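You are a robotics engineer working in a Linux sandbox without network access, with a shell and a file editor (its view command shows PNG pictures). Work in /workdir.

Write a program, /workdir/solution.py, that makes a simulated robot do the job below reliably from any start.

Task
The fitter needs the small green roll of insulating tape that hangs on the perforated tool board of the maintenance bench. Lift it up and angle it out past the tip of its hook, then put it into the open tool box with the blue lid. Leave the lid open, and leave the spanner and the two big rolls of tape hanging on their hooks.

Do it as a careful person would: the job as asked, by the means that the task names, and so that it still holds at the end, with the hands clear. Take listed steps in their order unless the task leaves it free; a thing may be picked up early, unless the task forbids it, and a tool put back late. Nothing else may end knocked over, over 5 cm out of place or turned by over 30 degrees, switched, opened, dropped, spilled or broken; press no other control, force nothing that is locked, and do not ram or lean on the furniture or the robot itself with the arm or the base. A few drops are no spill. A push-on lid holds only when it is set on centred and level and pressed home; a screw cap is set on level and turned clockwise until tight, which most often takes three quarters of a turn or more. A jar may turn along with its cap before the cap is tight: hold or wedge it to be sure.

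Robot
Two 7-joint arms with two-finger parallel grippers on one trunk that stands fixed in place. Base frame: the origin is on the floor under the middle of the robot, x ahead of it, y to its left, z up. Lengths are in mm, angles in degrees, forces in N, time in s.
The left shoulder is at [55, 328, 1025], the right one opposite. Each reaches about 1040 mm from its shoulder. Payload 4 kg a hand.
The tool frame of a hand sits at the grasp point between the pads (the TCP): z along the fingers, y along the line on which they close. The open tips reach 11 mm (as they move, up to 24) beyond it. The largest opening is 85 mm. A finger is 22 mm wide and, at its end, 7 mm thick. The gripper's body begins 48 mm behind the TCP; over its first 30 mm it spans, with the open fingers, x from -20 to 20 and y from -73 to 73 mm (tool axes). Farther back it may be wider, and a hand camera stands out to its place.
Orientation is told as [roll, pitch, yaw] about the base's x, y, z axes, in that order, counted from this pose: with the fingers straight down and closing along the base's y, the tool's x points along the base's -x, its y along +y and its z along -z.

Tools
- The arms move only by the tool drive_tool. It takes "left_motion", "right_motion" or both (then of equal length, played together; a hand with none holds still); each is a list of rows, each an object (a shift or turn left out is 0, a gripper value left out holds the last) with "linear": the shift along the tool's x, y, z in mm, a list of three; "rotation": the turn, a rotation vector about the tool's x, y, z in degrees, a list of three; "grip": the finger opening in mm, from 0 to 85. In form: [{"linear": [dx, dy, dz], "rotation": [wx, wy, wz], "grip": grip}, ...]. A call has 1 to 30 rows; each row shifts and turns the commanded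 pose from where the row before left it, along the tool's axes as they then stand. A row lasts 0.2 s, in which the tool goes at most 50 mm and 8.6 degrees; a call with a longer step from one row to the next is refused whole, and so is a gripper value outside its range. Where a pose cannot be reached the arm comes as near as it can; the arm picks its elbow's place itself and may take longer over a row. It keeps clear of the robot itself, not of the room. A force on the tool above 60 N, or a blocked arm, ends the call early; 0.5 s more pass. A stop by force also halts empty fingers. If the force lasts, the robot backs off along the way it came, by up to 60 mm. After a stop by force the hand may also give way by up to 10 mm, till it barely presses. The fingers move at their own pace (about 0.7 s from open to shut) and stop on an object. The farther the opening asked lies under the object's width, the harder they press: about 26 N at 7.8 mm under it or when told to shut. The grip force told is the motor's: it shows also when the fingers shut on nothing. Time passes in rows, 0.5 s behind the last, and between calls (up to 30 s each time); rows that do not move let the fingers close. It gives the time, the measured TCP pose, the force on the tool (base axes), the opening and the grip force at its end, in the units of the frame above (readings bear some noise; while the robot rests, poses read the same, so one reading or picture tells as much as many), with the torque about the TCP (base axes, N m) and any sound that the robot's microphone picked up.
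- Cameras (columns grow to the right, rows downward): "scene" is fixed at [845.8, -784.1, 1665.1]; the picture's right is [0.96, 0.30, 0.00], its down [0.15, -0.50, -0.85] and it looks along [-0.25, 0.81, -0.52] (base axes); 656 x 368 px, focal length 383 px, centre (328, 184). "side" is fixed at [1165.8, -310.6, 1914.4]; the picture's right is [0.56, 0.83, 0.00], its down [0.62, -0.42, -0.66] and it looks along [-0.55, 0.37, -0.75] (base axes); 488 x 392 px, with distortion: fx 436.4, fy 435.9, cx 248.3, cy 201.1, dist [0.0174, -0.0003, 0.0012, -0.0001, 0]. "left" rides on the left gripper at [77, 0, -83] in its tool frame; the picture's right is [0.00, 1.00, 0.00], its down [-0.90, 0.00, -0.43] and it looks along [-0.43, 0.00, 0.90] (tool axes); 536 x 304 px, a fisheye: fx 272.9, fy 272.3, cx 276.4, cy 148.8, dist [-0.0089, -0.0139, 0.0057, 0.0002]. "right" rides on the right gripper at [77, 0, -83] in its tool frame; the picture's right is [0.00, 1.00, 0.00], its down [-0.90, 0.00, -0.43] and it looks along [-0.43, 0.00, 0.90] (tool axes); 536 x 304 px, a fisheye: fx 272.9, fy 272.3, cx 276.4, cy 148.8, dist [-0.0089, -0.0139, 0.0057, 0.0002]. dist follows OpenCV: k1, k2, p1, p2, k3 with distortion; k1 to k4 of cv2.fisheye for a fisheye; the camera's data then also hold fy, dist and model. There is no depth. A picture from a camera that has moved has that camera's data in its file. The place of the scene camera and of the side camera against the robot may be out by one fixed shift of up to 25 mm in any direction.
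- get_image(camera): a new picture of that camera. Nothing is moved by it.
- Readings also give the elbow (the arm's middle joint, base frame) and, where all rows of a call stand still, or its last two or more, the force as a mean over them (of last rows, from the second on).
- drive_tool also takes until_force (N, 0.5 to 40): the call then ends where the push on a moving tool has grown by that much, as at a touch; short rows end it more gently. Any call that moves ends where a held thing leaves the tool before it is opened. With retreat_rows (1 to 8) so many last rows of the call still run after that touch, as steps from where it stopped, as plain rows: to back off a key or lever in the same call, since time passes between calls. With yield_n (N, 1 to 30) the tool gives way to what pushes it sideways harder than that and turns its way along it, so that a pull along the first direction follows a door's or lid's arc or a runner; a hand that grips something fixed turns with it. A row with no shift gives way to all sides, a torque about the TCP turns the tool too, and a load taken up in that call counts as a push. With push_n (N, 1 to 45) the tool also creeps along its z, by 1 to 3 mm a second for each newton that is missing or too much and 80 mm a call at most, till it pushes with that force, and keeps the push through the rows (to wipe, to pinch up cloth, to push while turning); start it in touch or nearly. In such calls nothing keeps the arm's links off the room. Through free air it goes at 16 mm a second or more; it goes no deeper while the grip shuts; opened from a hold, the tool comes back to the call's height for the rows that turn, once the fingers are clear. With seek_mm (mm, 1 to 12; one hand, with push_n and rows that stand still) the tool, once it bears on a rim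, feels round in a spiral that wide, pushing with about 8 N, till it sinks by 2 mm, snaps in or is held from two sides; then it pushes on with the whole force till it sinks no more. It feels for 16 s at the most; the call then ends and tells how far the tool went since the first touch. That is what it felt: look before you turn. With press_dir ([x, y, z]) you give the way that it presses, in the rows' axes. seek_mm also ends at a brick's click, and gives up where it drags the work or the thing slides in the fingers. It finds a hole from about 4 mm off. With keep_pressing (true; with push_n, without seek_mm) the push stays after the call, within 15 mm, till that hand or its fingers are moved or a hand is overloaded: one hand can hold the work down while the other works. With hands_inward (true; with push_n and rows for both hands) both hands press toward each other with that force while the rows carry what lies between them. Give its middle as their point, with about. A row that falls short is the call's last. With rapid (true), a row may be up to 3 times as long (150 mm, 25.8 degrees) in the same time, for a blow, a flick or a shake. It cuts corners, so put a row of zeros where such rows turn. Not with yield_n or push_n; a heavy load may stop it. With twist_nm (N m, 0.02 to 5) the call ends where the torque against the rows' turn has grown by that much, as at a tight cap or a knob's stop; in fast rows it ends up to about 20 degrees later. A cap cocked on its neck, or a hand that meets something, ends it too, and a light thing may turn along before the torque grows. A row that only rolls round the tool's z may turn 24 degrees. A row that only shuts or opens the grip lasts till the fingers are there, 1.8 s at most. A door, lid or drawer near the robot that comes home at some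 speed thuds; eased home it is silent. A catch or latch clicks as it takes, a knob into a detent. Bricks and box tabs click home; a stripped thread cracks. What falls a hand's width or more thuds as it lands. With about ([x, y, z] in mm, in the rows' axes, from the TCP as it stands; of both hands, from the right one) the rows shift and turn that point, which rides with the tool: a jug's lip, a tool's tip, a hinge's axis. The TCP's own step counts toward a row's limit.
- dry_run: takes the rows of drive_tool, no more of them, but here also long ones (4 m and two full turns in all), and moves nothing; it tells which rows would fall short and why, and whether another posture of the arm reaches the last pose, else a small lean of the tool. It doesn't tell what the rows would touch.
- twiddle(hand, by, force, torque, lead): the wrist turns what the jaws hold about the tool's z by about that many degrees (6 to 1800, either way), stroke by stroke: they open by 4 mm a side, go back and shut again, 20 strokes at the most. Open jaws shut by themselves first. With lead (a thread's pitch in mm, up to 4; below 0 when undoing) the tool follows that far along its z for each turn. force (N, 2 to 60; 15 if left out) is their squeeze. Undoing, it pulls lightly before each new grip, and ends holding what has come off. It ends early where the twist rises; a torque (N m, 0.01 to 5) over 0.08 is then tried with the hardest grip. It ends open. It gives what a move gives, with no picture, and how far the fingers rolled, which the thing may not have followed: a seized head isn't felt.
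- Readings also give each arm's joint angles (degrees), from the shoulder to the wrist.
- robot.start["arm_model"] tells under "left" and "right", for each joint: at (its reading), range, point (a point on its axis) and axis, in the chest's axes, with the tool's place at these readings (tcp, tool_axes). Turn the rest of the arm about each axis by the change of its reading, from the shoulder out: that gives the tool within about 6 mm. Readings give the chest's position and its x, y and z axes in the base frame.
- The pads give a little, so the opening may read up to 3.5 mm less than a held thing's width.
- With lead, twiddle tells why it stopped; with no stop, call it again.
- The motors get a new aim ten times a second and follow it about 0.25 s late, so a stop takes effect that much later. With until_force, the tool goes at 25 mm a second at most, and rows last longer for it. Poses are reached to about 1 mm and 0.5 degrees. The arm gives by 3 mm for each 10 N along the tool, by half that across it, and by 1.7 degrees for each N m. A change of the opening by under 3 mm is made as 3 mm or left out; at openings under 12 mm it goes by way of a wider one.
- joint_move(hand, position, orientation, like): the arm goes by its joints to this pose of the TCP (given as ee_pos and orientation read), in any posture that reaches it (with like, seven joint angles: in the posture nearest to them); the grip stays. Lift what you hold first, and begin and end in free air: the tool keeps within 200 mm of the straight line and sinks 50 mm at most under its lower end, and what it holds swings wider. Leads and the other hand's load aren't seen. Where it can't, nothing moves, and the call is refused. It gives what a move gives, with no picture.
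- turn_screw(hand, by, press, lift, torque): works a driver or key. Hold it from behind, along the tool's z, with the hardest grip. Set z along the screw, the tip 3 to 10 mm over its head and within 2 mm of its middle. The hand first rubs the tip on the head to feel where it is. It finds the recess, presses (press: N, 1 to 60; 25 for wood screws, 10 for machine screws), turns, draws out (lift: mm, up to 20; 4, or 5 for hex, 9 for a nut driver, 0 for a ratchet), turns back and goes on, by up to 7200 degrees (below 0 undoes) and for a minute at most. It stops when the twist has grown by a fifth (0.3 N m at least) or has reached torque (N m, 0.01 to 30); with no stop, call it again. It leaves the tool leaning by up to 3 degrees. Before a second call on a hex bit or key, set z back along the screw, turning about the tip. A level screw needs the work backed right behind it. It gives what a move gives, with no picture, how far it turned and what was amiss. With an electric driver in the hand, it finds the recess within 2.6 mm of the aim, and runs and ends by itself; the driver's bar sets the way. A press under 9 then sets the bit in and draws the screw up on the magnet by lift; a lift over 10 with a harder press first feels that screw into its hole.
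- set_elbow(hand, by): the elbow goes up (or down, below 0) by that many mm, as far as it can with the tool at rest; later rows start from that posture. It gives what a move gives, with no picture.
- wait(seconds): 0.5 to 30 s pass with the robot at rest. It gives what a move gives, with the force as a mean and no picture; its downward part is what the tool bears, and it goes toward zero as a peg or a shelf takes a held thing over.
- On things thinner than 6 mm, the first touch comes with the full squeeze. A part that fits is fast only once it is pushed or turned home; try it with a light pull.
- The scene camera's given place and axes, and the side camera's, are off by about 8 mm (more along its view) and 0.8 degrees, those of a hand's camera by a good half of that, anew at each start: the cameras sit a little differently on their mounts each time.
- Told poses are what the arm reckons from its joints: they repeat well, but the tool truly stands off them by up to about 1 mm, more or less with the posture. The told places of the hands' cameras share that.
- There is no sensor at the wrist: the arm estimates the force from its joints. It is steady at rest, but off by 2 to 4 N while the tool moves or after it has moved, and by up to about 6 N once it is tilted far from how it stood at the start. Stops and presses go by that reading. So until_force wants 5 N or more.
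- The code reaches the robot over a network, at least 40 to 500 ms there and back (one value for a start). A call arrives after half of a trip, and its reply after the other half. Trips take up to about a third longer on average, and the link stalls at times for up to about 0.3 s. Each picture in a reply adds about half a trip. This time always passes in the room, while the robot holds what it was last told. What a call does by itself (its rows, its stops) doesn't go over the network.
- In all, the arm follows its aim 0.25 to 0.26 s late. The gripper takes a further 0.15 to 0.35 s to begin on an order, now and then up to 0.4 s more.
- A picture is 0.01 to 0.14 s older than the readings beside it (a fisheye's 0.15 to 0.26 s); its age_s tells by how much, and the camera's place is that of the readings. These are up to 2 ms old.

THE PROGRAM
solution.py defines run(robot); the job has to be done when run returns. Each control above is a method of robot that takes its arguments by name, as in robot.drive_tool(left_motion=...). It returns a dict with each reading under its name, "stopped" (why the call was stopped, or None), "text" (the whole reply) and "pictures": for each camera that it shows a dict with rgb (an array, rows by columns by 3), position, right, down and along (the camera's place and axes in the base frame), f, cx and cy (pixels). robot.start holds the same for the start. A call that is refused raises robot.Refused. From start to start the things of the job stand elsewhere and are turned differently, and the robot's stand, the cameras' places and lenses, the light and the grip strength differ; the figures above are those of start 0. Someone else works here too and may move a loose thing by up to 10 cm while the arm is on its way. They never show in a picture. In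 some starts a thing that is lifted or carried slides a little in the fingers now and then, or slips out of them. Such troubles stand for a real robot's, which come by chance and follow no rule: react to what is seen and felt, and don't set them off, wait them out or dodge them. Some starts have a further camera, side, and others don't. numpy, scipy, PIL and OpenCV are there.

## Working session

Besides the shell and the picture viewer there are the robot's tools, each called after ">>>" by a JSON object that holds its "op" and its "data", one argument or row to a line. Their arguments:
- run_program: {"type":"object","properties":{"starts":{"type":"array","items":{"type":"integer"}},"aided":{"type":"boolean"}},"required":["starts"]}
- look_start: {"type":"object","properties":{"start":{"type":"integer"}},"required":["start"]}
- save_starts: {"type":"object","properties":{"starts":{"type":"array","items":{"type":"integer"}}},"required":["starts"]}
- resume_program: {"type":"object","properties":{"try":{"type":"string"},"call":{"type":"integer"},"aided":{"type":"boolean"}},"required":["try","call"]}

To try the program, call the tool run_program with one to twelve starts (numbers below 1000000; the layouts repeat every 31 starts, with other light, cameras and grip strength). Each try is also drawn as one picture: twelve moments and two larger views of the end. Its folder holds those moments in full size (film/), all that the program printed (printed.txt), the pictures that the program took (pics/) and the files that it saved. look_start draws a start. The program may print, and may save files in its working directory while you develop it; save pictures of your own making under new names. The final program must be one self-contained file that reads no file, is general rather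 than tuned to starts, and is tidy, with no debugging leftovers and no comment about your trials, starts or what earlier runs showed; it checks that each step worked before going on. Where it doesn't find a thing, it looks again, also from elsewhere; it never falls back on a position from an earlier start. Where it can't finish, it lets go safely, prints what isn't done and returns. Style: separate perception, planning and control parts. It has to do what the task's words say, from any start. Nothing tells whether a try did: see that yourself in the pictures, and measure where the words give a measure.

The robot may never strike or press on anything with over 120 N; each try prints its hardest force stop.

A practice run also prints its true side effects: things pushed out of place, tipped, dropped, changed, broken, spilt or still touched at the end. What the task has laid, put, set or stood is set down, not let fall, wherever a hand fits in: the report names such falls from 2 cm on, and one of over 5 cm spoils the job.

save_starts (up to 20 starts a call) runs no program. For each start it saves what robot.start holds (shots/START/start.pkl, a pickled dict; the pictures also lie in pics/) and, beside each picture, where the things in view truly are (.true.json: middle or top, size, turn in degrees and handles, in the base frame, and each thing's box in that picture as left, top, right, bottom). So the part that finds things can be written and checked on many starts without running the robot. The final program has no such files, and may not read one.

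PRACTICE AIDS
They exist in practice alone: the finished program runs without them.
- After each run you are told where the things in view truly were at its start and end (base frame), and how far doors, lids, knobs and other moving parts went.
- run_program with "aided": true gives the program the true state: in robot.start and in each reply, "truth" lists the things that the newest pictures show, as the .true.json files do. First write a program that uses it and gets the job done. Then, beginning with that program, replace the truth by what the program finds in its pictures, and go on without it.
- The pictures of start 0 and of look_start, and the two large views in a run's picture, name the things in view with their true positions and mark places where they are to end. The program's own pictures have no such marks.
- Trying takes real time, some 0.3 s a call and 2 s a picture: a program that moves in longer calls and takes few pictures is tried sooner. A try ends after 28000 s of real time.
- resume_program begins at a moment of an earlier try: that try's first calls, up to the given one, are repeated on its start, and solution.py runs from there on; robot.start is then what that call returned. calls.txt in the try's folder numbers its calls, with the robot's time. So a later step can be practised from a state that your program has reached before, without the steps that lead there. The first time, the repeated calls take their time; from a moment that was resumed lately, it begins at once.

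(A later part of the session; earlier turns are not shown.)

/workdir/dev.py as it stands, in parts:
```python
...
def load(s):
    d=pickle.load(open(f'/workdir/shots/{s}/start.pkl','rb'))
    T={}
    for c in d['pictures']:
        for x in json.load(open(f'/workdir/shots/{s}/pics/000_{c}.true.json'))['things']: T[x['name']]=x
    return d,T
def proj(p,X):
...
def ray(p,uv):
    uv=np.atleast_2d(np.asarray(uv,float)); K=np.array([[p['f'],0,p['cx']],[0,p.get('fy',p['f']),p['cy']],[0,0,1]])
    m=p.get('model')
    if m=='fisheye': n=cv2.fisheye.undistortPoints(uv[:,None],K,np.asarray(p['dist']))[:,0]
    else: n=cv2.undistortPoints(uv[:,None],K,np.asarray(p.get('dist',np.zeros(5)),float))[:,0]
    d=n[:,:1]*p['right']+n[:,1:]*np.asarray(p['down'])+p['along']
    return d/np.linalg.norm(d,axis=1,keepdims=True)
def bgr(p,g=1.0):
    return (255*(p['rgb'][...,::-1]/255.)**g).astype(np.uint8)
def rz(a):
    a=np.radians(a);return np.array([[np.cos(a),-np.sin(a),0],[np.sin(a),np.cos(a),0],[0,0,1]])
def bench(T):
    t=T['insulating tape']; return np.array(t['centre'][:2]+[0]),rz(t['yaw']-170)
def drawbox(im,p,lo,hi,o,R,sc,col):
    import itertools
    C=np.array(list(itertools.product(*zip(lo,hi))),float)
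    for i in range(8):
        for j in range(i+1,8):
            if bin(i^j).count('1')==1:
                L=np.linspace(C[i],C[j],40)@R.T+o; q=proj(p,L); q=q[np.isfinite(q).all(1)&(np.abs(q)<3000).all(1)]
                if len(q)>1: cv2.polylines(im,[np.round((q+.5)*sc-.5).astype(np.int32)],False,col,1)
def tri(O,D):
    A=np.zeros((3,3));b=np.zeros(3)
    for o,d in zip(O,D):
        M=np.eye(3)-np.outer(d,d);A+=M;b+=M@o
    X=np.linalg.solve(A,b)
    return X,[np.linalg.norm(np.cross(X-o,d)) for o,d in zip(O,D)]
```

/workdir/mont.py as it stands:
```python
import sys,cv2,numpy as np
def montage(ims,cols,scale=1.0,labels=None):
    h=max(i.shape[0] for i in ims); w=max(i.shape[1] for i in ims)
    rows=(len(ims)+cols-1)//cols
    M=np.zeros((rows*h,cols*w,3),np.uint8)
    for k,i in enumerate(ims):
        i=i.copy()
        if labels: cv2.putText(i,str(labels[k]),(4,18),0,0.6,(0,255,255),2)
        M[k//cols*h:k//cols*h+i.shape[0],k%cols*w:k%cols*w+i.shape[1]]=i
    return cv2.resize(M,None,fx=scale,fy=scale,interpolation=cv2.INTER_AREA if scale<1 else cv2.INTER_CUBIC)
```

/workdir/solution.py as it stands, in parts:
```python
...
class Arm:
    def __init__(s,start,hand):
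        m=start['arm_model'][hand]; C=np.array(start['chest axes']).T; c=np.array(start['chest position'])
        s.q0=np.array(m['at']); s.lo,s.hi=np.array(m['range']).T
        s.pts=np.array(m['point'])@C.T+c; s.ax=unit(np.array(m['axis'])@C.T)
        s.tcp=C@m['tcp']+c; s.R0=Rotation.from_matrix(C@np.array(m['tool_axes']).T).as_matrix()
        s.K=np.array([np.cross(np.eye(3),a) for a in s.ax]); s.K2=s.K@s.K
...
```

View /workdir/view/m.png

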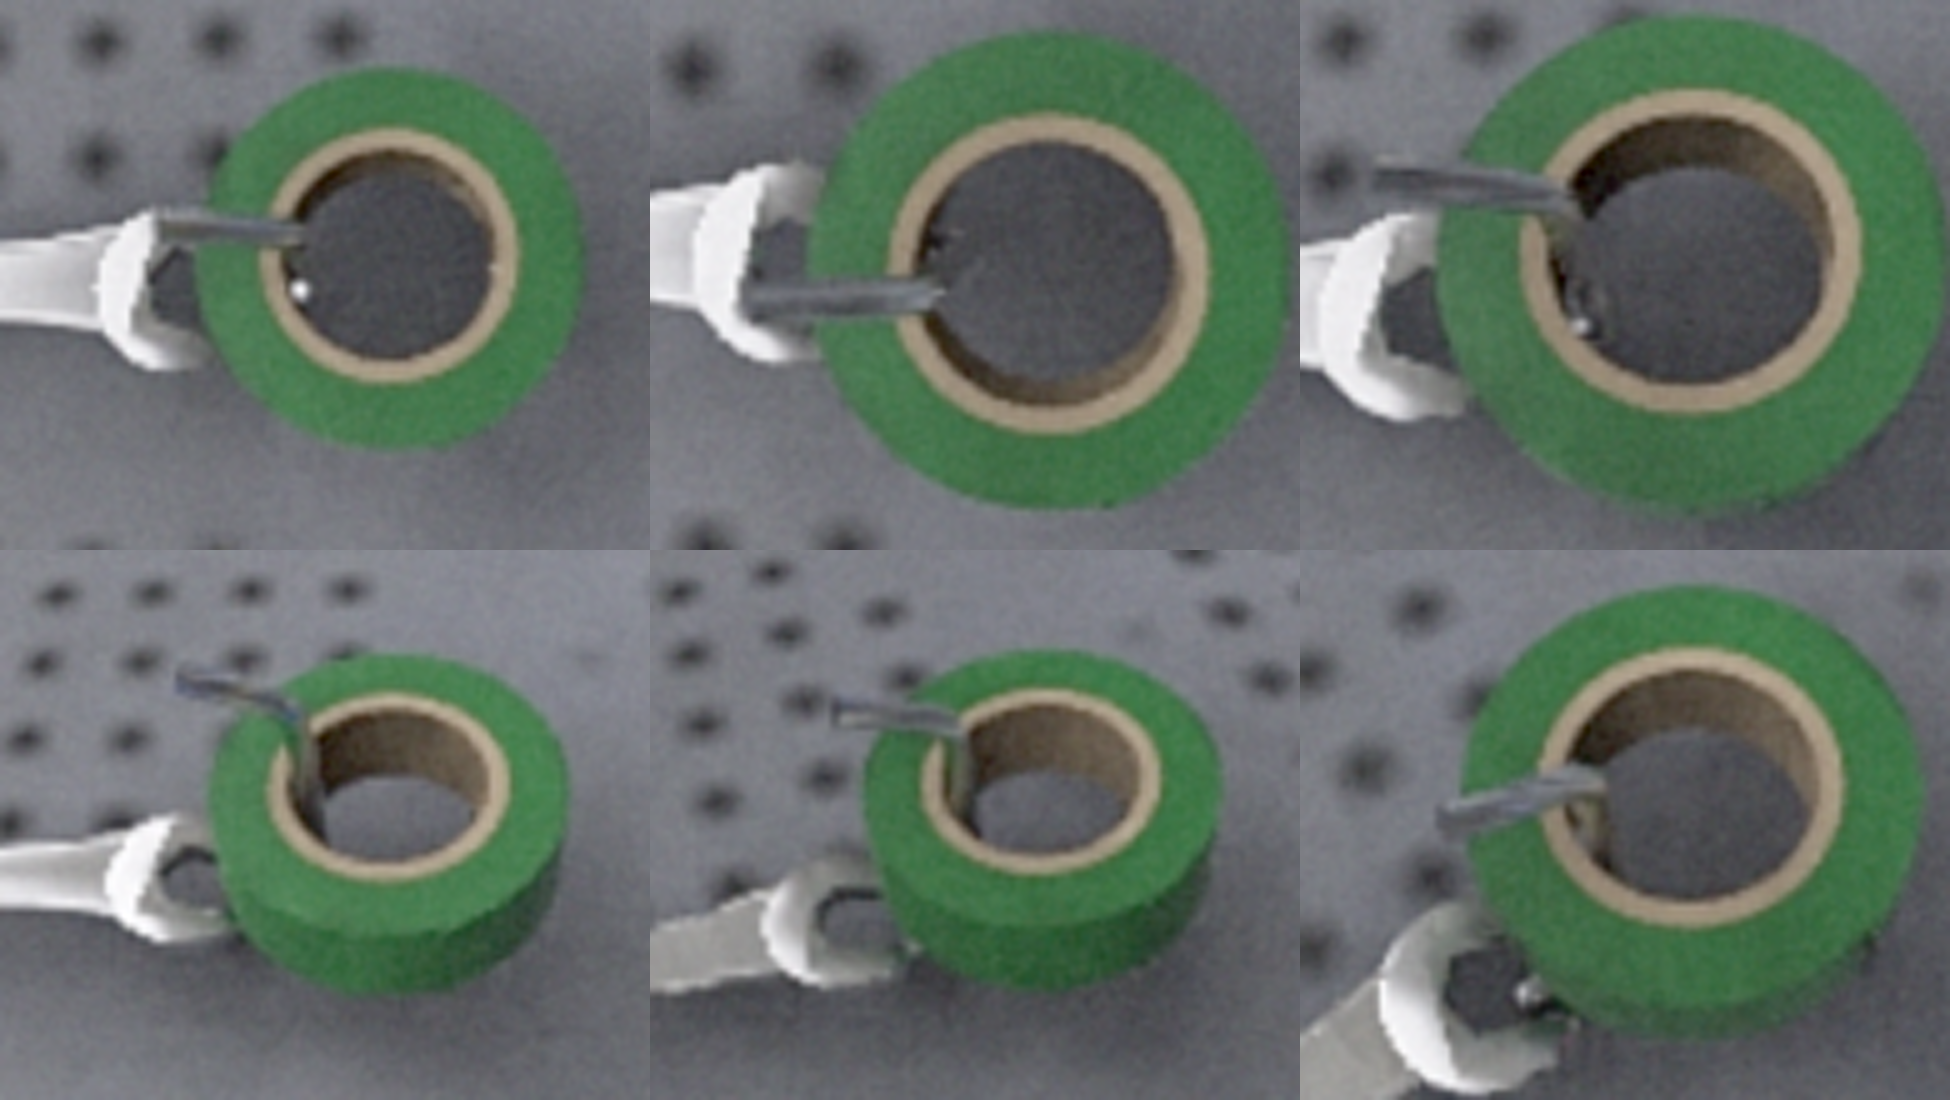

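```bash
cd /workdir; python3 -c "
from dev import *
np.set_printoptions(precision=1,suppress=True)
L=pickle.load(open('runs/004_start27/log.pkl','rb'))
org={1:(202,71,0,0),2:(203,100,650,0),3:(202,107,1300,0),4:(202,99,0,550),5:(202,101,650,550),6:(201,95,1300,550)}
pts={'front centre':{1:(389,255),2:(1048,272),3:(1691,251),4:(389,787),5:(1041,781),6:(1690,788)},
'tip':{1:(158,221),2:(748,300),3:(1372,173),4:(178,680),5:(834,712),6:(1442,820)},
'bend':{1:(292,234),2:(928,295),3:(1565,200),4:(292,715),5:(955,722),6:(1592,785)},
'coretop':{1:(260,255),2:(887,272),3:(1520,251),4:(267,787)},
'corein':{1:(280,255),2:(915,272),3:(1548,251),4:(286,787)},
'top':{1:(197,258),2:(808,272),3:(1437,255),4:(210,792)},
'jaw':{1:(150,290),2:(752,262),3:(1380,315),4:(163,878),5:(815,925),6:(1445,995)},
'root':{1:(300,290),3:(1582,326)}}
for k,v in pts.items():
    O=[];D=[]
    for i,(u,w) in v.items():
        p=L[i]['pictures']['right'];a,b,c,d=org[i]
        O.append(p['position']);D.append(ray(p,[a+(u-c+.5)/5-.5,b+(w-d+.5)/5-.5])[0])
    X,e=tri(O,D);print(k,X-[782,220,1220],np.array(e))
# board holes and tube, from montage coordinates (scale 1.2)
pts={'screw':{0:(525,189),1:(1167,220),2:(1830,247),3:(567,638),4:(1180,626),5:(1815,578),6:(533,876)},'sp_tip':{0:(158,118),1:(718,153),2:(1326,185),3:(29,549),4:(733,535),5:(1356,592),6:(46,1063)}}
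for k,v in pts.items():
    O=[];D=[]
    for i,(u,w) in v.items():
        p=L[i]['pictures']['right']
        O.append(p['position']);D.append(ray(p,[(u+.5)/1.2-.5-536*(i%3),(w+.5)/1.2-.5-304*(i//3)])[0])
    X,e=tri(O,D);print(k,X-[782,220,1220],np.array(e))
"
```

```text
front centre [ 1.4 -9.  -1.9] [0.8 0.5 1.  0.1 0.5 0.6]
tip [  1.6 -34.4  29.6] [0.9 0.9 1.2 0.6 0.6 0.3]
bend [  1.1 -26.9  11.9] [1.  1.1 1.  1.3 0.9 1. ]
coretop [ 1.6 -8.5 17.9] [0.8 0.9 0.8 0.4]
corein [ 1.6 -8.5 14.7] [0.8 1.  0.8 0.5]
top [ 1.4 -7.5 27.6] [0.8 0.8 0.7 0.3]
jaw [ 0.3 13.8 38.4] [0.5 0.5 1.  0.7 0.6 1.9]
root [ 3.4 34.9 14.1] [0.3 0.3]
screw [ -51.8   37.  -166.6] [0.8 0.5 2.  2.2 1.3 1.9 0.4]
sp_tip [  0.9 -17.  201. ] [2.  1.5 2.2 0.9 0.5 1.6 2.3]
```

```bash
cd /workdir; cat >> dev.py <<'E'
def boxframe(T):
    t=T['tool box']; return np.array(t['centre'][:2]+[820.]),rz(t['yaw'])
def lidframe(o,R):
    a=np.radians(75); return o+R@[0,106,124],R@np.array([[1,0,0],[0,np.cos(a),np.sin(a)],[0,np.sin(a),-np.cos(a)]]).T
E
python3 -c "
from dev import *
ims=[]
for s,c in [(21,'scene'),(22,'scene'),(28,'scene'),(15,'scene'),(29,'scene'),(1,'scene')]:
    d,T=load(s);p=d['pictures'][c];sc=3
    im=cv2.resize(bgr(p,.55),None,fx=sc,fy=sc,interpolation=cv2.INTER_CUBIC)
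    o,R=boxframe(T)
    drawbox(im,p,(-200,-100,0),(200,100,123),o,R,sc,(0,255,0))
    o2,R2=lidframe(o,R)
    drawbox(im,p,(-200,4,0),(200,208,55),o2,R2,sc,(0,0,255))
    u,v=(proj(p,(o+o2)/2+[0,0,90])[0]*sc).astype(int)
    im=np.pad(im,((400,400),(400,400),(0,0)))[v+50:v+800,u+0:u+800]
    ims.append(im)
cv2.imwrite('view/m.png',montage(ims,3,.82))
"
```

```text
(no output)
```

View /workdir/view/m.png

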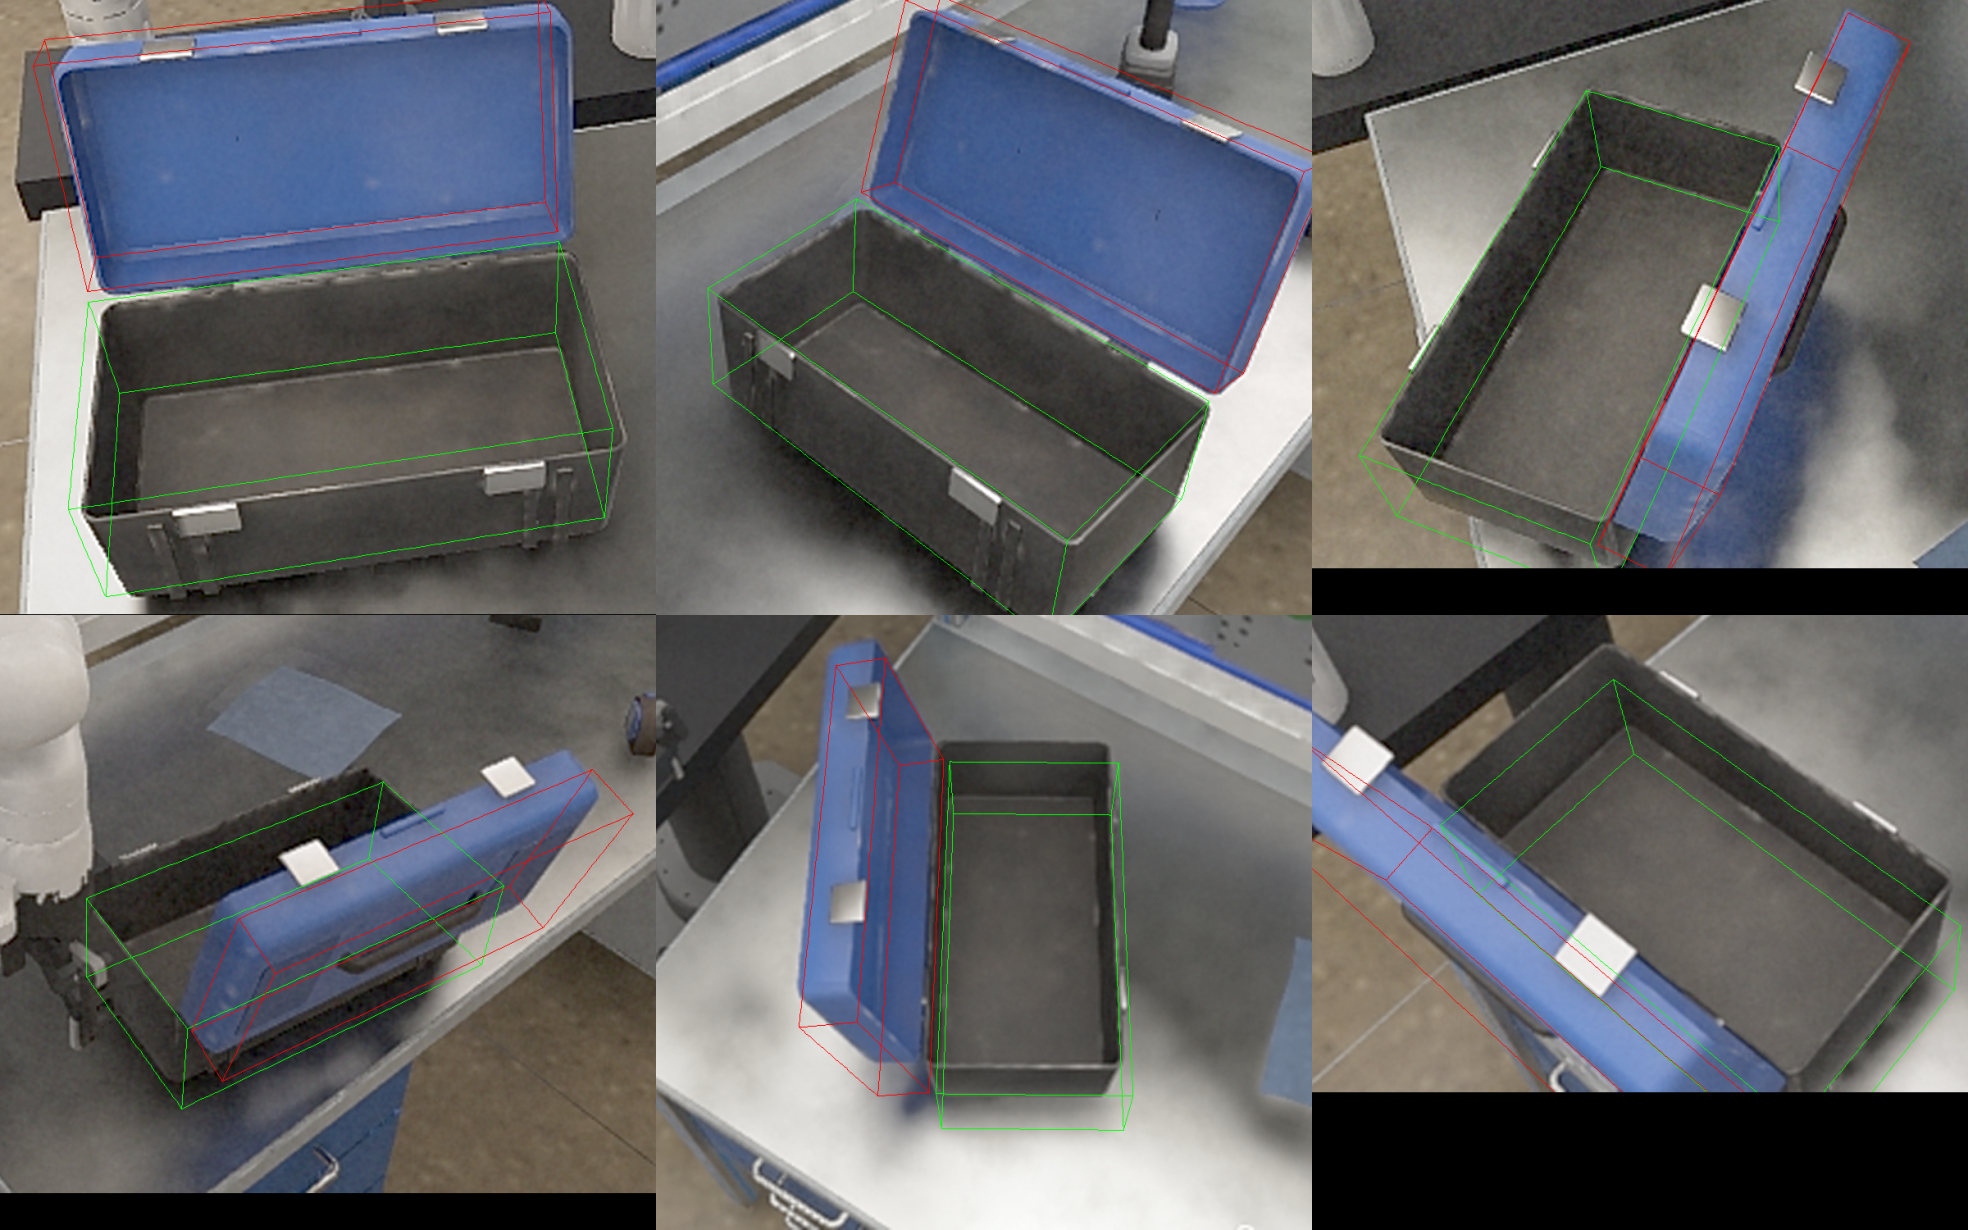

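```bash
mkdir -p /workdir/src; cd /workdir/src; cat > a_base.py <<'E'
"""Take the green roll of tape off its hook and lay it into the open tool box.

Parts: known shapes, perception, planning, control, and the job that joins them.
Lengths are in mm, angles in degrees, places in the robot's base frame.
"""
import itertools
from dataclasses import dataclass, replace

import cv2
import numpy as np
from scipy import ndimage, optimize
from scipy.spatial.transform import Rotation

# ------------------------------------------------------------------ geometry

HANDS = ("left", "right")
UP = np.array([0.0, 0.0, 1.0])
FINGERS_DOWN = np.diag([-1.0, 1.0, -1.0])


class Trouble(Exception):
    """A step did not work out."""


def unit(v):
    v = np.asarray(v, float)
    return v / np.linalg.norm(v, axis=-1, keepdims=True)


def turn(axis, degrees):
    return Rotation.from_rotvec(np.radians(degrees) * unit(axis)).as_matrix()


def wrapped(degrees):
    return (degrees + 180.0) % 360.0 - 180.0


def grid(*values):
    return np.array(list(itertools.product(*values)), float)


@dataclass
class Pose:
    """A place and three axes (the columns of R)."""
    p: np.ndarray
    R: np.ndarray

    @staticmethod
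    def upright(p, yaw):
        return Pose(np.asarray(p, float), turn(UP, yaw))

    @property
    def yaw(self):
        return np.degrees(np.arctan2(self.R[1, 0], self.R[0, 0]))

    def __matmul__(self, other):
        return Pose(self.to_base(other.p), self.R @ other.R)

    def inverse(self):
        return Pose(-self.p @ self.R, self.R.T)

    def to_base(self, points):
        return np.asarray(points, float) @ self.R.T + self.p

    def to_local(self, points):
        return (np.asarray(points, float) - self.p) @ self.R

    def shifted(self, by):
        return Pose(self.p + by, self.R)

    def turn_to(self, other):
        """The rotation vector, in own axes and degrees, that leads to the other pose."""
        return Rotation.from_matrix(self.R.T @ other.R).as_rotvec(degrees=True)

    def line_to(self, other, step, angle):
        """Evenly spaced poses up to the other one, no farther apart than step and angle."""
        shift, spin = other.p - self.p, self.turn_to(other)
        count = int(max(np.linalg.norm(shift) / step, np.linalg.norm(spin) / angle)) + 1
        return [Pose(self.p + s * shift,
                     self.R @ Rotation.from_rotvec(s * spin, degrees=True).as_matrix())
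                for s in np.arange(1, count + 1) / count]


# -------------------------------------------------------------- known shapes

ROLL_RADIUS, CORE_RADIUS, ROLL_HALF_WIDTH = 30.0, 19.7, 9.5

# The bench frame lies on the bench top under the hanging roll: x along the board, y into it.
BENCH_HEIGHT, HOOK_OVER_BENCH = 820.0, 400.0
BENCH_TOP = ((-465, -685, -820), (1400, 90, 0))
BENCH_FITTINGS = (
    ((-470, 35, 0), (1400, 95, 1100)),       # board and posts
    ((-440, -10, 40), (1400, 40, 215)),      # cable duct and air pipe
    ((-430, -180, 690), (1400, 90, 1100)),   # shelf with cartons
    ((-18, -20, 570), (18, 40, 610)),        # the spanner's hook
    ((330, -45, 330), (1400, 40, 620)),      # the big rolls and further hooks
    ((560, -685, 0), (1400, 0, 250)),        # the fitter's tools
)
# The way off the hook, for the roll's middle: out from the board, up, and the tilt of its axis.
UNHOOKING = ((0, 13, 0), (10, 14, 7), (20, 16, 17), (30, 21, 20), (42, 30, 20), (62, 42, 20))

# The box frame lies under the middle of the box: x along it, y toward the hinge.
BOX_HALF_LENGTH, BOX_HALF_WIDTH, BOX_HEIGHT, BOX_WALL, BOX_FLOOR = 200.0, 100.0, 123.0, 6.0, 5.0
# The lid frame lies on the hinge: y toward the lid's free edge, z into its hollow.
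LID = Pose(np.array([0.0, 106.0, 124.0]), turn([1, 0, 0], 75.0))
LID_PARTS = (
    ((-202, 0, -58), (202, 210, 2)),         # shell
    ((-130, 200, -30), (130, 218, 20)),      # latches
    ((-90, 85, -86), (90, 130, -50)),        # handle
)

ROBOT_STAND = (
    ((-130, -420, 0), (140, 420, 745)),      # beam
    ((-130, -45, 745), (-20, 45, 1500)),     # mast
    ((-150, -110, 1480), (60, 110, 1680)),   # head
)
# Balls (x, y, z, radius) around a hand, in the tool frame.
HAND_BALLS = np.array(
    [(0, 0, z, 44) for z in (-270, -235, -200, -165, -130, -98)]
    + [(56, -22, -178, 34), (56, 22, -178, 34), (80, 0, -90, 30)]
    + [(0, side * y, z, r) for side in (-1, 1) for y, z, r in ((50, -66, 26), (48, -38, 20))],
    float)
FINGER_BALLS = np.array([(0, side * 45, z, 12) for side in (-1, 1) for z in (-12, 6)], float)
FINGERTIP_REACH, PAD_HALF_WIDTH = 19.0, 11.0   # from the TCP, with the roll between the pads
E
cat > c_plan.py <<'E'


# ------------------------------------------------------------------ planning

@dataclass
class World:
    """What is known of the room, and how far off it may be."""
    bench: Pose = None
    box: Pose = None
    bench_doubt: float = 0.0
    box_doubt: float = 0.0

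    @property
    def hook(self):
        """The place of the hanging roll's middle, with the bench's axes."""
        return self.bench.shifted(HOOK_OVER_BENCH * UP)

    def blocks(self):
        """Obstacles as (frame, low corner, high corner, doubt). The bench top comes first."""
        found = [(self.bench, *BENCH_TOP, 0.0)]
        found += [(self.bench, *part, self.bench_doubt) for part in BENCH_FITTINGS]
        found += [(Pose(np.zeros(3), np.eye(3)), *part, 0.0) for part in ROBOT_STAND]
        if self.box is not None:
            x, y, z, wall = BOX_HALF_LENGTH, BOX_HALF_WIDTH, BOX_HEIGHT, BOX_WALL
            walls = (((-x, -y, 0), (wall - x, y, z)), ((x - wall, -y, 0), (x, y, z)),
                     ((-x, -y - 8, 0), (x, wall - y, z)), ((-x, y - wall, 0), (x, y + 8, z)))
            found += [(self.box, *part, self.box_doubt) for part in walls]
            found += [(self.box @ LID, *part, self.box_doubt) for part in LID_PARTS]
        return found


class Arm:
    """Kinematics of one arm, for many postures (rows of joint angles) at once."""
    TURN_WEIGHT = 250.0   # mm that count as much as a radian

    def __init__(self, start, hand):
        model = start["arm_model"][hand]
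        chest = Pose(np.array(start["chest position"]), np.array(start["chest axes"]).T)
        self.hand = hand
        self.rest = np.array(model["at"])
        self.low, self.high = np.array(model["range"]).T
        self.points = chest.to_base(model["point"])
        self.axes = unit(np.array(model["axis"]) @ chest.R.T)
        tool_axes = Rotation.from_matrix(np.array(model["tool_axes"]).T).as_matrix()
        self.tool = chest @ Pose(np.array(model["tcp"]), tool_axes)
        self.crosses = np.array([np.cross(np.eye(3), axis) for axis in self.axes])

    def chain(self, postures):
        """The joints' points and axes, and the tool's place and axes."""
        angles = np.radians(np.atleast_2d(postures) - self.rest)[:, :, None, None]
        turns = (np.eye(3) + np.sin(angles) * self.crosses
                 + (1 - np.cos(angles)) * (self.crosses @ self.crosses))
        spin, shift, points, axes = np.eye(3), 0.0, [], []
        for j, (point, axis) in enumerate(zip(self.points, self.axes)):
            placed = spin @ point + shift
            spin = spin @ turns[:, j]
            shift = placed - spin @ point
            points.append(np.broadcast_to(placed, shift.shape))
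            axes.append(spin @ axis)
        return (np.stack(points, 1), np.stack(axes, 1),
                spin @ self.tool.p + shift, spin @ self.tool.R)

    def pose(self, posture):
        _, _, p, R = self.chain(posture)
        return Pose(p[0], R[0])

    def solve(self, p, R, postures, rounds):
        """Lead the postures to the tool poses by least joint motion; tell which got there."""
        postures = np.array(postures, float)
        for _ in range(rounds):
            points, axes, at_p, at_R = self.chain(postures)
            spin = Rotation.from_matrix(R @ at_R.transpose(0, 2, 1)).as_rotvec()
            error = np.c_[p - at_p, self.TURN_WEIGHT * spin]
            effect = np.concatenate(
                [np.cross(axes, at_p[:, None] - points), self.TURN_WEIGHT * axes], 2)
            damping = (25 + 0.02 * (error ** 2).sum(1))[:, None, None] * np.eye(6)
            pull = np.linalg.solve(effect.transpose(0, 2, 1) @ effect + damping, error[..., None])
            step = np.degrees(effect @ pull)[..., 0]
            step *= 25 / np.maximum(25, np.abs(step).max(1, keepdims=True))
            postures = np.clip(postures + step, self.low + 3, self.high - 3)
        return postures, np.linalg.norm(error, axis=1) < 1.5

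    def balls(self, postures, held=None):
        """Middles and radii of balls that cover the arm: links, hand, fingers, held roll."""
        points, _, p, R = self.chain(postures)
        shoulder, elbow, wrist = points[:, 1:2], points[:, 3:4], points[:, 5:6]
        upper = shoulder + np.linspace(0.25, 1, 7)[:, None] * (elbow - shoulder)
        fore = elbow + np.linspace(0.17, 1, 6)[:, None] * (wrist - elbow)
        local = np.r_[HAND_BALLS, FINGER_BALLS]
        if held is not None:
            local = np.r_[local, [[*held.centre, ROLL_RADIUS + 1]]]
        hand = p[:, None] + local[:, :3] @ R.transpose(0, 2, 1)
        radii = np.r_[[52] * 6, 58, 54, 50, 46, 46, 46, 48, local[:, 3]]
        return np.concatenate([upper, fore, hand], 1), radii

    def base_balls(self):
        middles = self.points[1] - np.arange(0, 300, 60)[:, None] * UP
        return middles, np.full(len(middles), 55.0)


@dataclass
class Hold:
    """How the roll lies in the tool frame: its middle, and its axis away from the hand."""
    centre: np.ndarray
    axis: np.ndarray

    @staticmethod
    def slanted(slant, overreach):
        """A grip across the roll, with the fingers slanted from its axis by so many degrees,
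        and their foremost corner so far beyond the roll's middle plane."""
        sin, cos = np.sin(np.radians(slant)), np.cos(np.radians(slant))
        axis, across = np.array([-sin, 0, cos]), np.array([cos, 0, sin])
        corner = np.array([-PAD_HALF_WIDTH, 0, FINGERTIP_REACH])
        aside = PAD_HALF_WIDTH * max(0.0, 1 - slant / 55)
        return Hold(corner - overreach * axis + aside * across, axis)

    def tool_pose(self, centre, axis, side):
        """The tool pose for a roll at centre, with the wrist leaning toward side."""
        own_side = np.cross(self.axis, [0, 1, 0])
        own = np.c_[self.axis, unit(own_side), np.cross(self.axis, unit(own_side))]
        side = unit(side - axis * (side @ axis))
        R = np.c_[axis, side, np.cross(axis, side)] @ own.T
        return Pose(centre - R @ self.centre, R)


@dataclass
class Route:
    """Tool poses to pass on straight lines, and the posture to begin them in."""
    hand: str
    poses: list
    hold: Hold = None
    posture: np.ndarray = None
    merit: float = 0.0
    gap: float = 0.0


class Planner:
    """Finds postures and paths for one arm that keep clear of the room and the robot."""
    LINK_BALLS = 13
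    FIRST_TIP = LINK_BALLS + len(HAND_BALLS)

    def __init__(self, arms, postures, hand, world, rng, held=None):
        self.arm, self.posture, self.hand = arms[hand], postures[hand], hand
        self.world, self.rng, self.held = world, rng, held
        other = HANDS[hand == "left"]
        middles, radii = arms[other].balls(postures[other])
        base_middles, base_radii = arms[other].base_balls()
        self.other = np.r_[middles[0], base_middles], np.r_[radii, base_radii]
        frames, low, high, doubt = zip(*world.blocks())
        low, high = np.array(low, float), np.array(high, float)
        self.block_axes = np.concatenate([frame.R for frame in frames], 1)
        self.block_middles = np.concatenate([f.p @ f.R for f in frames]) + (low + high).ravel() / 2
        self.block_halves = (high - low).ravel() / 2
        self.block_doubt = np.array(doubt)

    # -- clearance

    def room_gaps(self, middles, radii):
        """The gap between each ball and each block."""
        outside = np.abs(middles @ self.block_axes - self.block_middles) - self.block_halves
        squares = np.maximum(outside, 0) ** 2
        distance = np.sqrt(squares[..., 0::3] + squares[..., 1::3] + squares[..., 2::3])
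        return distance - radii[:, None] - self.block_doubt

    @staticmethod
    def ball_gap(middles, radii, other_middles, other_radii):
        squares = ((middles ** 2).sum(-1)[..., None] + (other_middles ** 2).sum(-1)[..., None, :]
                   - 2 * middles @ np.swapaxes(other_middles, -1, -2))
        return (np.sqrt(np.maximum(squares, 0)) - radii[:, None] - other_radii).min((1, 2))

    def gap(self, postures, tips_touch=False):
        """The least clearance in each posture. With tips_touch the fingers and the roll
        are let near the bench top and the board."""
        middles, radii = self.arm.balls(postures, self.held)
        room = self.room_gaps(middles, radii)
        if tips_touch:
            room[:, self.FIRST_TIP:, :2] = np.inf
            room[:, self.LINK_BALLS:, :2] += 15
        room[:, :self.LINK_BALLS] -= 10   # the arm picks its elbow's place itself
        hand = middles[:, self.LINK_BALLS:], radii[self.LINK_BALLS:]
        return np.min([room.min((1, 2)),
                       self.ball_gap(middles, radii, *self.other) - 15,
                       self.ball_gap(*hand, *self.arm.base_balls()) - 15,
                       self.ball_gap(*hand, middles[:, :4], radii[:4]) - 15], 0)

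    def ease(self, postures):
        """Degrees that the joints have in reserve, the elbow's against a stretched arm."""
        reserve = np.minimum(postures - self.arm.low, self.arm.high - postures)
        reserve[:, 3] = np.minimum(reserve[:, 3], (postures[:, 3] - 12) * 0.6)
        return reserve.min(1)

    # -- straight routes

    def follow(self, routes, which, postures):
        """Least gap, least joint reserve and largest joint step of each try along its route."""
        places = np.array([[pose.p for pose in route] for route in routes])[which]
        axes = np.array([[pose.R for pose in route] for route in routes])[which]
        gap, ease = self.gap(postures, True), self.ease(postures)
        swing = np.zeros(len(postures))
        for k in range(places.shape[1]):
            after, reached = self.arm.solve(places[:, k], axes[:, k], postures, 6)
            gap = np.minimum(gap, np.where(reached, self.gap(after, True), -np.inf))
            ease = np.minimum(ease, self.ease(after))
            swing = np.maximum(swing, np.abs(after - postures).max(1))
            postures = after
        return gap, ease, swing

    def rank(self, routes, seeds, enough_gap=35.0):
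        """Give each route (all of one length) postures; return the workable ones, best first."""
        if not routes:
            return []
        which = np.repeat(np.arange(len(routes)), seeds)
        postures = self.rng.uniform(0.8 * self.arm.low, 0.8 * self.arm.high, (len(which), 7))
        postures[:, 3] = self.rng.uniform(40, 110, len(which))
        postures[::seeds] = self.posture
        places = np.array([route.poses[0].p for route in routes])[which]
        axes = np.array([route.poses[0].R for route in routes])[which]
        postures, reached = self.arm.solve(places, axes, postures, 40)
        keep = reached & (self.gap(postures, True) > 0) & (self.ease(postures) > 4)
        if not keep.any():
            return []
        which, postures = which[keep], postures[keep]
        gap, ease, swing = self.follow([route.poses for route in routes], which, postures)
        merit = (np.array([route.merit for route in routes])[which]
                 + np.minimum(gap, enough_gap) + np.minimum(ease, 22) - 0.5 * np.maximum(swing, 15)
                 - 0.03 * np.linalg.norm(postures - self.posture, axis=1))
        workable = (gap > 0) & (ease > 4) & (swing < 40)
        return [replace(routes[which[i]], posture=postures[i], merit=merit[i], gap=gap[i])
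                for i in np.argsort(-merit) if workable[i]]

    def within_reach(self, pose):
        wrist = pose.to_base([0, 0, -310])
        return np.linalg.norm(wrist - self.arm.points[1]) < 732

    def hook_routes(self):
        """Ways to take the roll from its hook."""
        hook = self.world.hook
        routes = []
        for slant, rise, side in grid((35, 40, 45, 50, 55), range(-30, 31, 10), (-1, 1)):
            hold = Hold.slanted(slant, overreach=10.0)
            lean = hook.R @ [side * np.cos(np.radians(rise)), 0, np.sin(np.radians(rise))]
            poses = hook_poses(hook, hold, lean)
            if all(map(self.within_reach, poses)):
                merit = -0.4 * (slant - 35) - 0.25 * abs(rise)
                routes.append(Route(self.hand, poses, hold, merit=merit))
        return self.rank(routes, seeds=30)

    def hand_gap(self, pose, hold):
        """The least gap between the hand alone and all but the bench top, going straight down."""
        balls = np.r_[HAND_BALLS, FINGER_BALLS, [[*hold.centre, ROLL_RADIUS]]]
        middles = pose.to_base(balls[:, :3]) + np.arange(0, 160, 25)[:, None, None] * UP
        return self.room_gaps(middles, balls[:, 3])[..., 1:].min()

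    def laying_routes(self, hold, spots, seeds=10, most=220):
        """Ways to lower the held roll, lying nearly flat, onto one of the spots."""
        routes = []
        for yaw, pitch, bank in grid(range(0, 360, 15), (-12, 0, 12, 22, 30), (-20, -10, 0, 10, 20)):
            tilt = np.hypot(pitch, bank)
            if tilt > 32:
                continue
            flat = hold.tool_pose(np.zeros(3), -UP, turn(UP, yaw)[:, 0])
            heading = turn(UP, yaw)
            tilting = turn(heading[:, 1], -pitch) @ turn(heading[:, 0], bank)
            pose = Pose(np.zeros(3), tilting) @ flat
            pose = pose.shifted(-lowest_point(pose, hold) * UP)
            fall = pose.to_base(hold.centre)[2] - ROLL_HALF_WIDTH
            if fall > 15:
                continue
            for spot in spots:
                down = pose.shifted(spot)
                poses = [down.shifted(height * UP) for height in (170, 128, 85, 42, 0)]
                if self.within_reach(poses[0]) and self.within_reach(down):
                    gap = self.hand_gap(down, hold)
                    if gap > 0:
                        routes.append(Route(self.hand, poses, hold, merit=-0.6 * fall, gap=gap))
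        routes.sort(key=lambda r: -(r.merit + min(r.gap, 35) + self.rng.uniform(0, 12)))
        return self.rank(routes[:most], seeds)

    def box_routes(self, hold):
        spots = grid(range(-140, 141, 35), range(-48, 49, 16), [BOX_FLOOR])
        return self.laying_routes(hold, self.world.box.to_base(spots))


def lowest_point(tool, hold):
    """The height of the lowest point of the held roll and the fingertips."""
    upright = abs(tool.R[2] @ hold.axis)
    roll = (tool.to_base(hold.centre)[2] - ROLL_HALF_WIDTH * upright
            - ROLL_RADIUS * np.sqrt(max(0.0, 1 - upright ** 2)))
    tips = grid((-PAD_HALF_WIDTH, PAD_HALF_WIDTH), (-38, 38), [FINGERTIP_REACH])
    return min(roll, tool.to_base(tips)[:, 2].min())


def hook_poses(hook, hold, lean):
    """Two poses to look from, the grip, and the way off the hook."""
    along, inward, _ = hook.R.T
    grip = hold.tool_pose(hook.p, inward, lean)
    back = -unit(grip.R[:, 2] + 0.5 * inward)
    poses = [grip.shifted(distance * back) for distance in (140, 75, 0)]
    for out, up, tilt in UNHOOKING:
        tilting = turn(along, -tilt)
        poses.append(hold.tool_pose(hook.p - out * inward + up * UP,
                                    tilting @ inward, tilting @ lean))
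    return poses + [poses[-1].shifted(-60 * inward)]
E
cd ..; cat > build.sh <<'E'
#!/bin/bash
cd /workdir; cat src/[a-e]_*.py > sol.py; cat sol.py "$@" > solution.py
E
chmod +x build.sh; ./build.sh
cat > /tmp/t.py <<'E'
import sys; sys.path.insert(0,'/workdir')
from dev import *; from sol import *
ims=[]
for s,c in [(3,'scene'),(25,'scene'),(17,'scene'),(22,'scene')]:
    d,T=load(s);p=d['pictures'][c];sc=1.5;im=cv2.resize(bgr(p,.7),None,fx=sc,fy=sc,interpolation=cv2.INTER_CUBIC)
    t=T['insulating tape'];b=T['tool box']
    w=World(Pose.upright(t['centre'][:2]+[820],t['yaw']-170),Pose.upright(b['centre'][:2]+[820],b['yaw']))
    for f,lo,hi,_ in w.blocks()[:10]: drawbox(im,p,lo,hi,f.p,f.R,sc,(0,255,0))
    for h in HANDS:
        a=Arm(d,h);m,r=a.balls(a.rest)
        for x,rr in zip(m[0],r):
            q=proj(p,x)[0]*sc; cv2.circle(im,tuple(q.astype(int)),int(rr*sc*p['f']/((x-p['position'])@p['along'])),(0,0,255),1)
    ims.append(im)
cv2.imwrite('/workdir/view/m.png',montage(ims,2))
E
python3 /tmp/t.py
```

```text
(no output)
```

View /workdir/view/m.png

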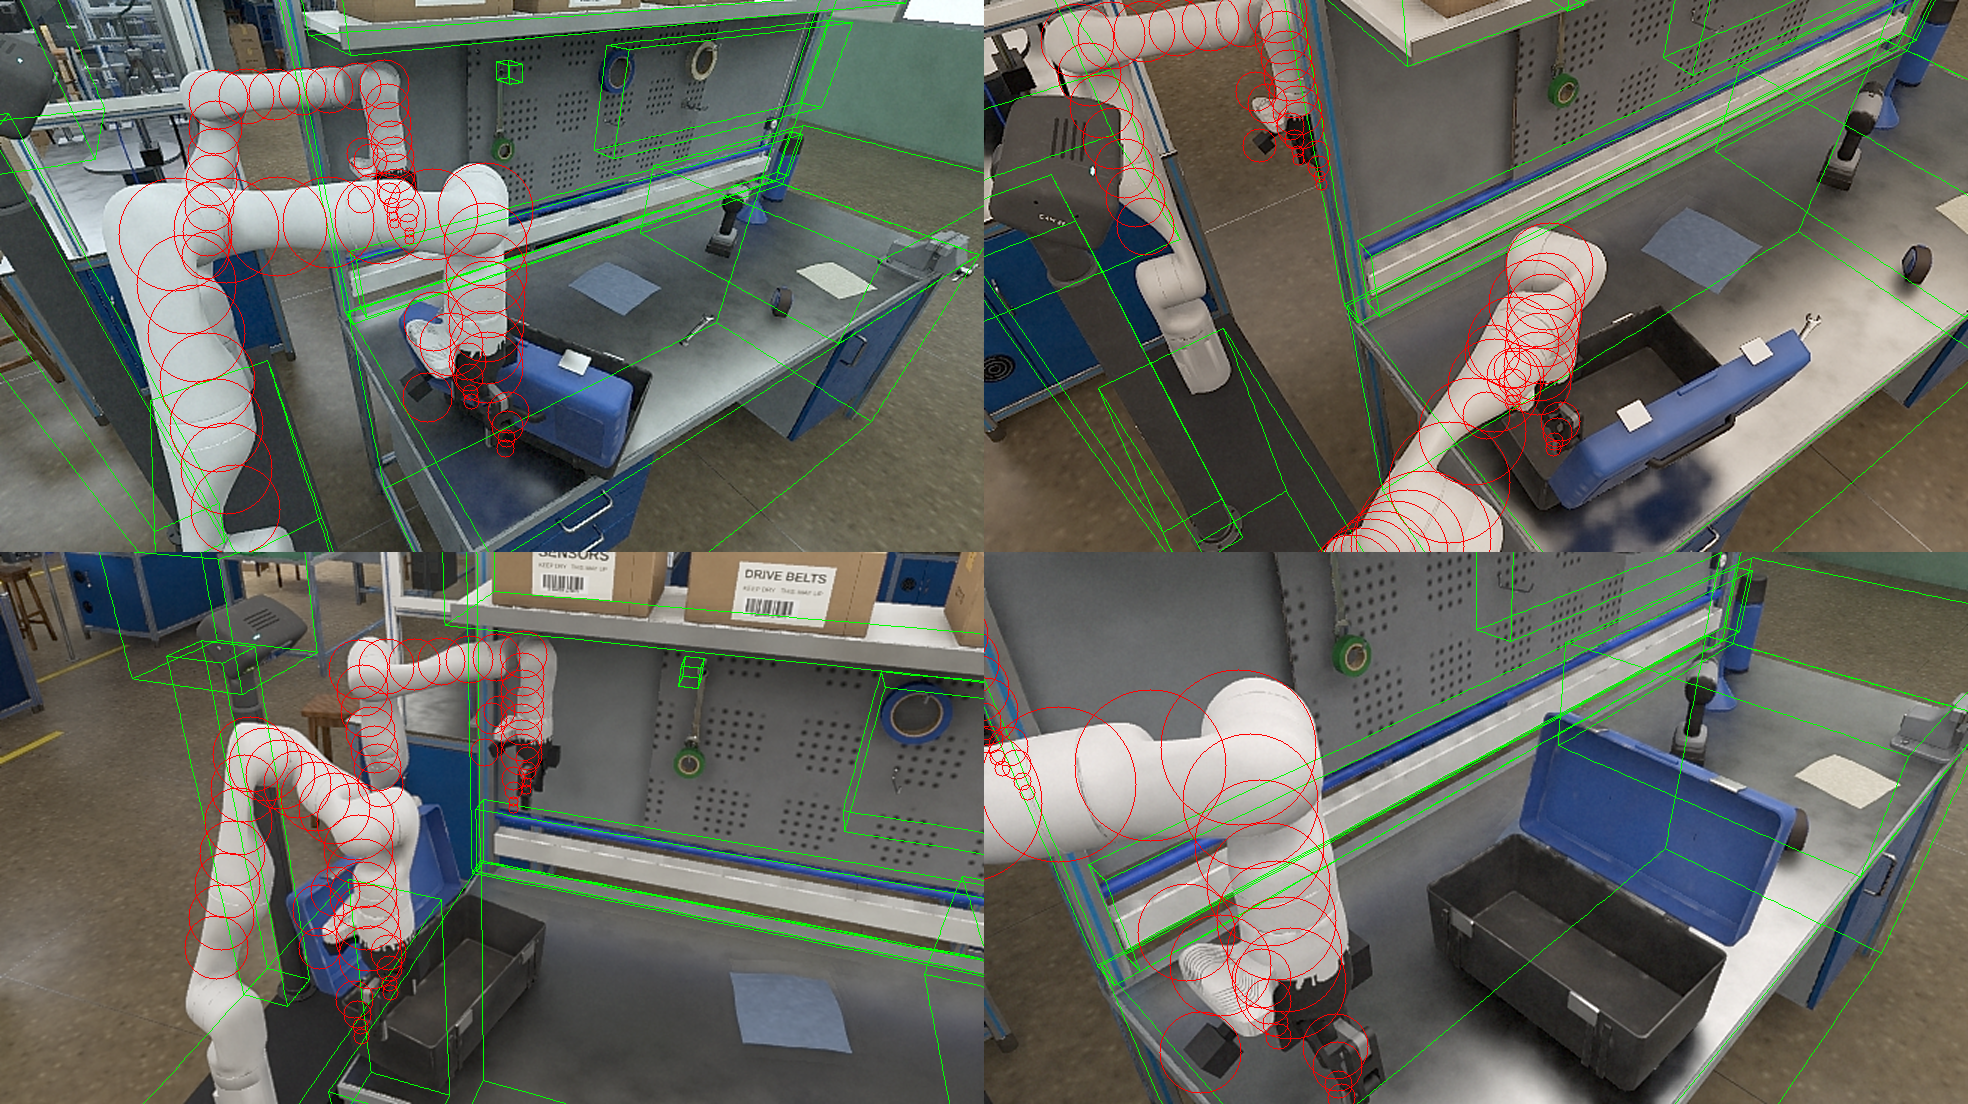

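```bash
cd /workdir; cat > /tmp/t.py <<'E'
import sys; sys.path.insert(0,'/workdir')
from dev import *; from sol import *
np.set_printoptions(precision=0,suppress=True)
for name,v in {'head':[(25,1062-984,172),(17,253,634-552),(3,12,75)],'mastfoot':[(25,1215-984,525),(17,295,990-552)]}.items():
    O=[];D=[]
    for s,u,w in v:
        d,T=load(s);p=d['pictures']['scene'];O.append(p['position']);D.append(ray(p,[u/1.5,w/1.5])[0])
    print(name,*tri(O,D))
ims=[]
for s,c in [(22,'scene'),(24,'scene'),(16,'scene'),(2,'scene'),(0,'scene'),(26,'scene'),(38,'scene'),(21,'scene')]:
    d,T=load(s);p=d['pictures'][c];a=Arm(d,'right');t=a.tool
    dist=(t.p-p['position'])@p['along'];sc=1.5*dist/p['f']
    im=cv2.resize(bgr(p,.5),None,fx=sc,fy=sc,interpolation=cv2.INTER_CUBIC)
    for z in (0,-50,-100,-150,-200):
        q=(proj(p,t.to_base([[x,0,z] for x in (-100,-50,0,50,100)]))*sc).astype(int)
        for k in q: cv2.circle(im,tuple(k),3,(0,0,255),-1)
    u,v=(proj(p,t.to_base([0,0,-130]))[0]*sc).astype(int)
    ims.append(np.pad(im,((400,400),(400,400),(0,0)))[v+130:v+670,u+160:u+640])
cv2.imwrite('/workdir/view/m.png',montage(ims,4))
E
python3 /tmp/t.py
```

```text
head [   1.   11. 1533.] [np.float64(14.367242768070897), np.float64(5.502713279759451), np.float64(11.040126057853184)]
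mastfoot [-49.  23. 718.] [np.float64(3.4304611170145645), np.float64(3.4304611170147172)]
```

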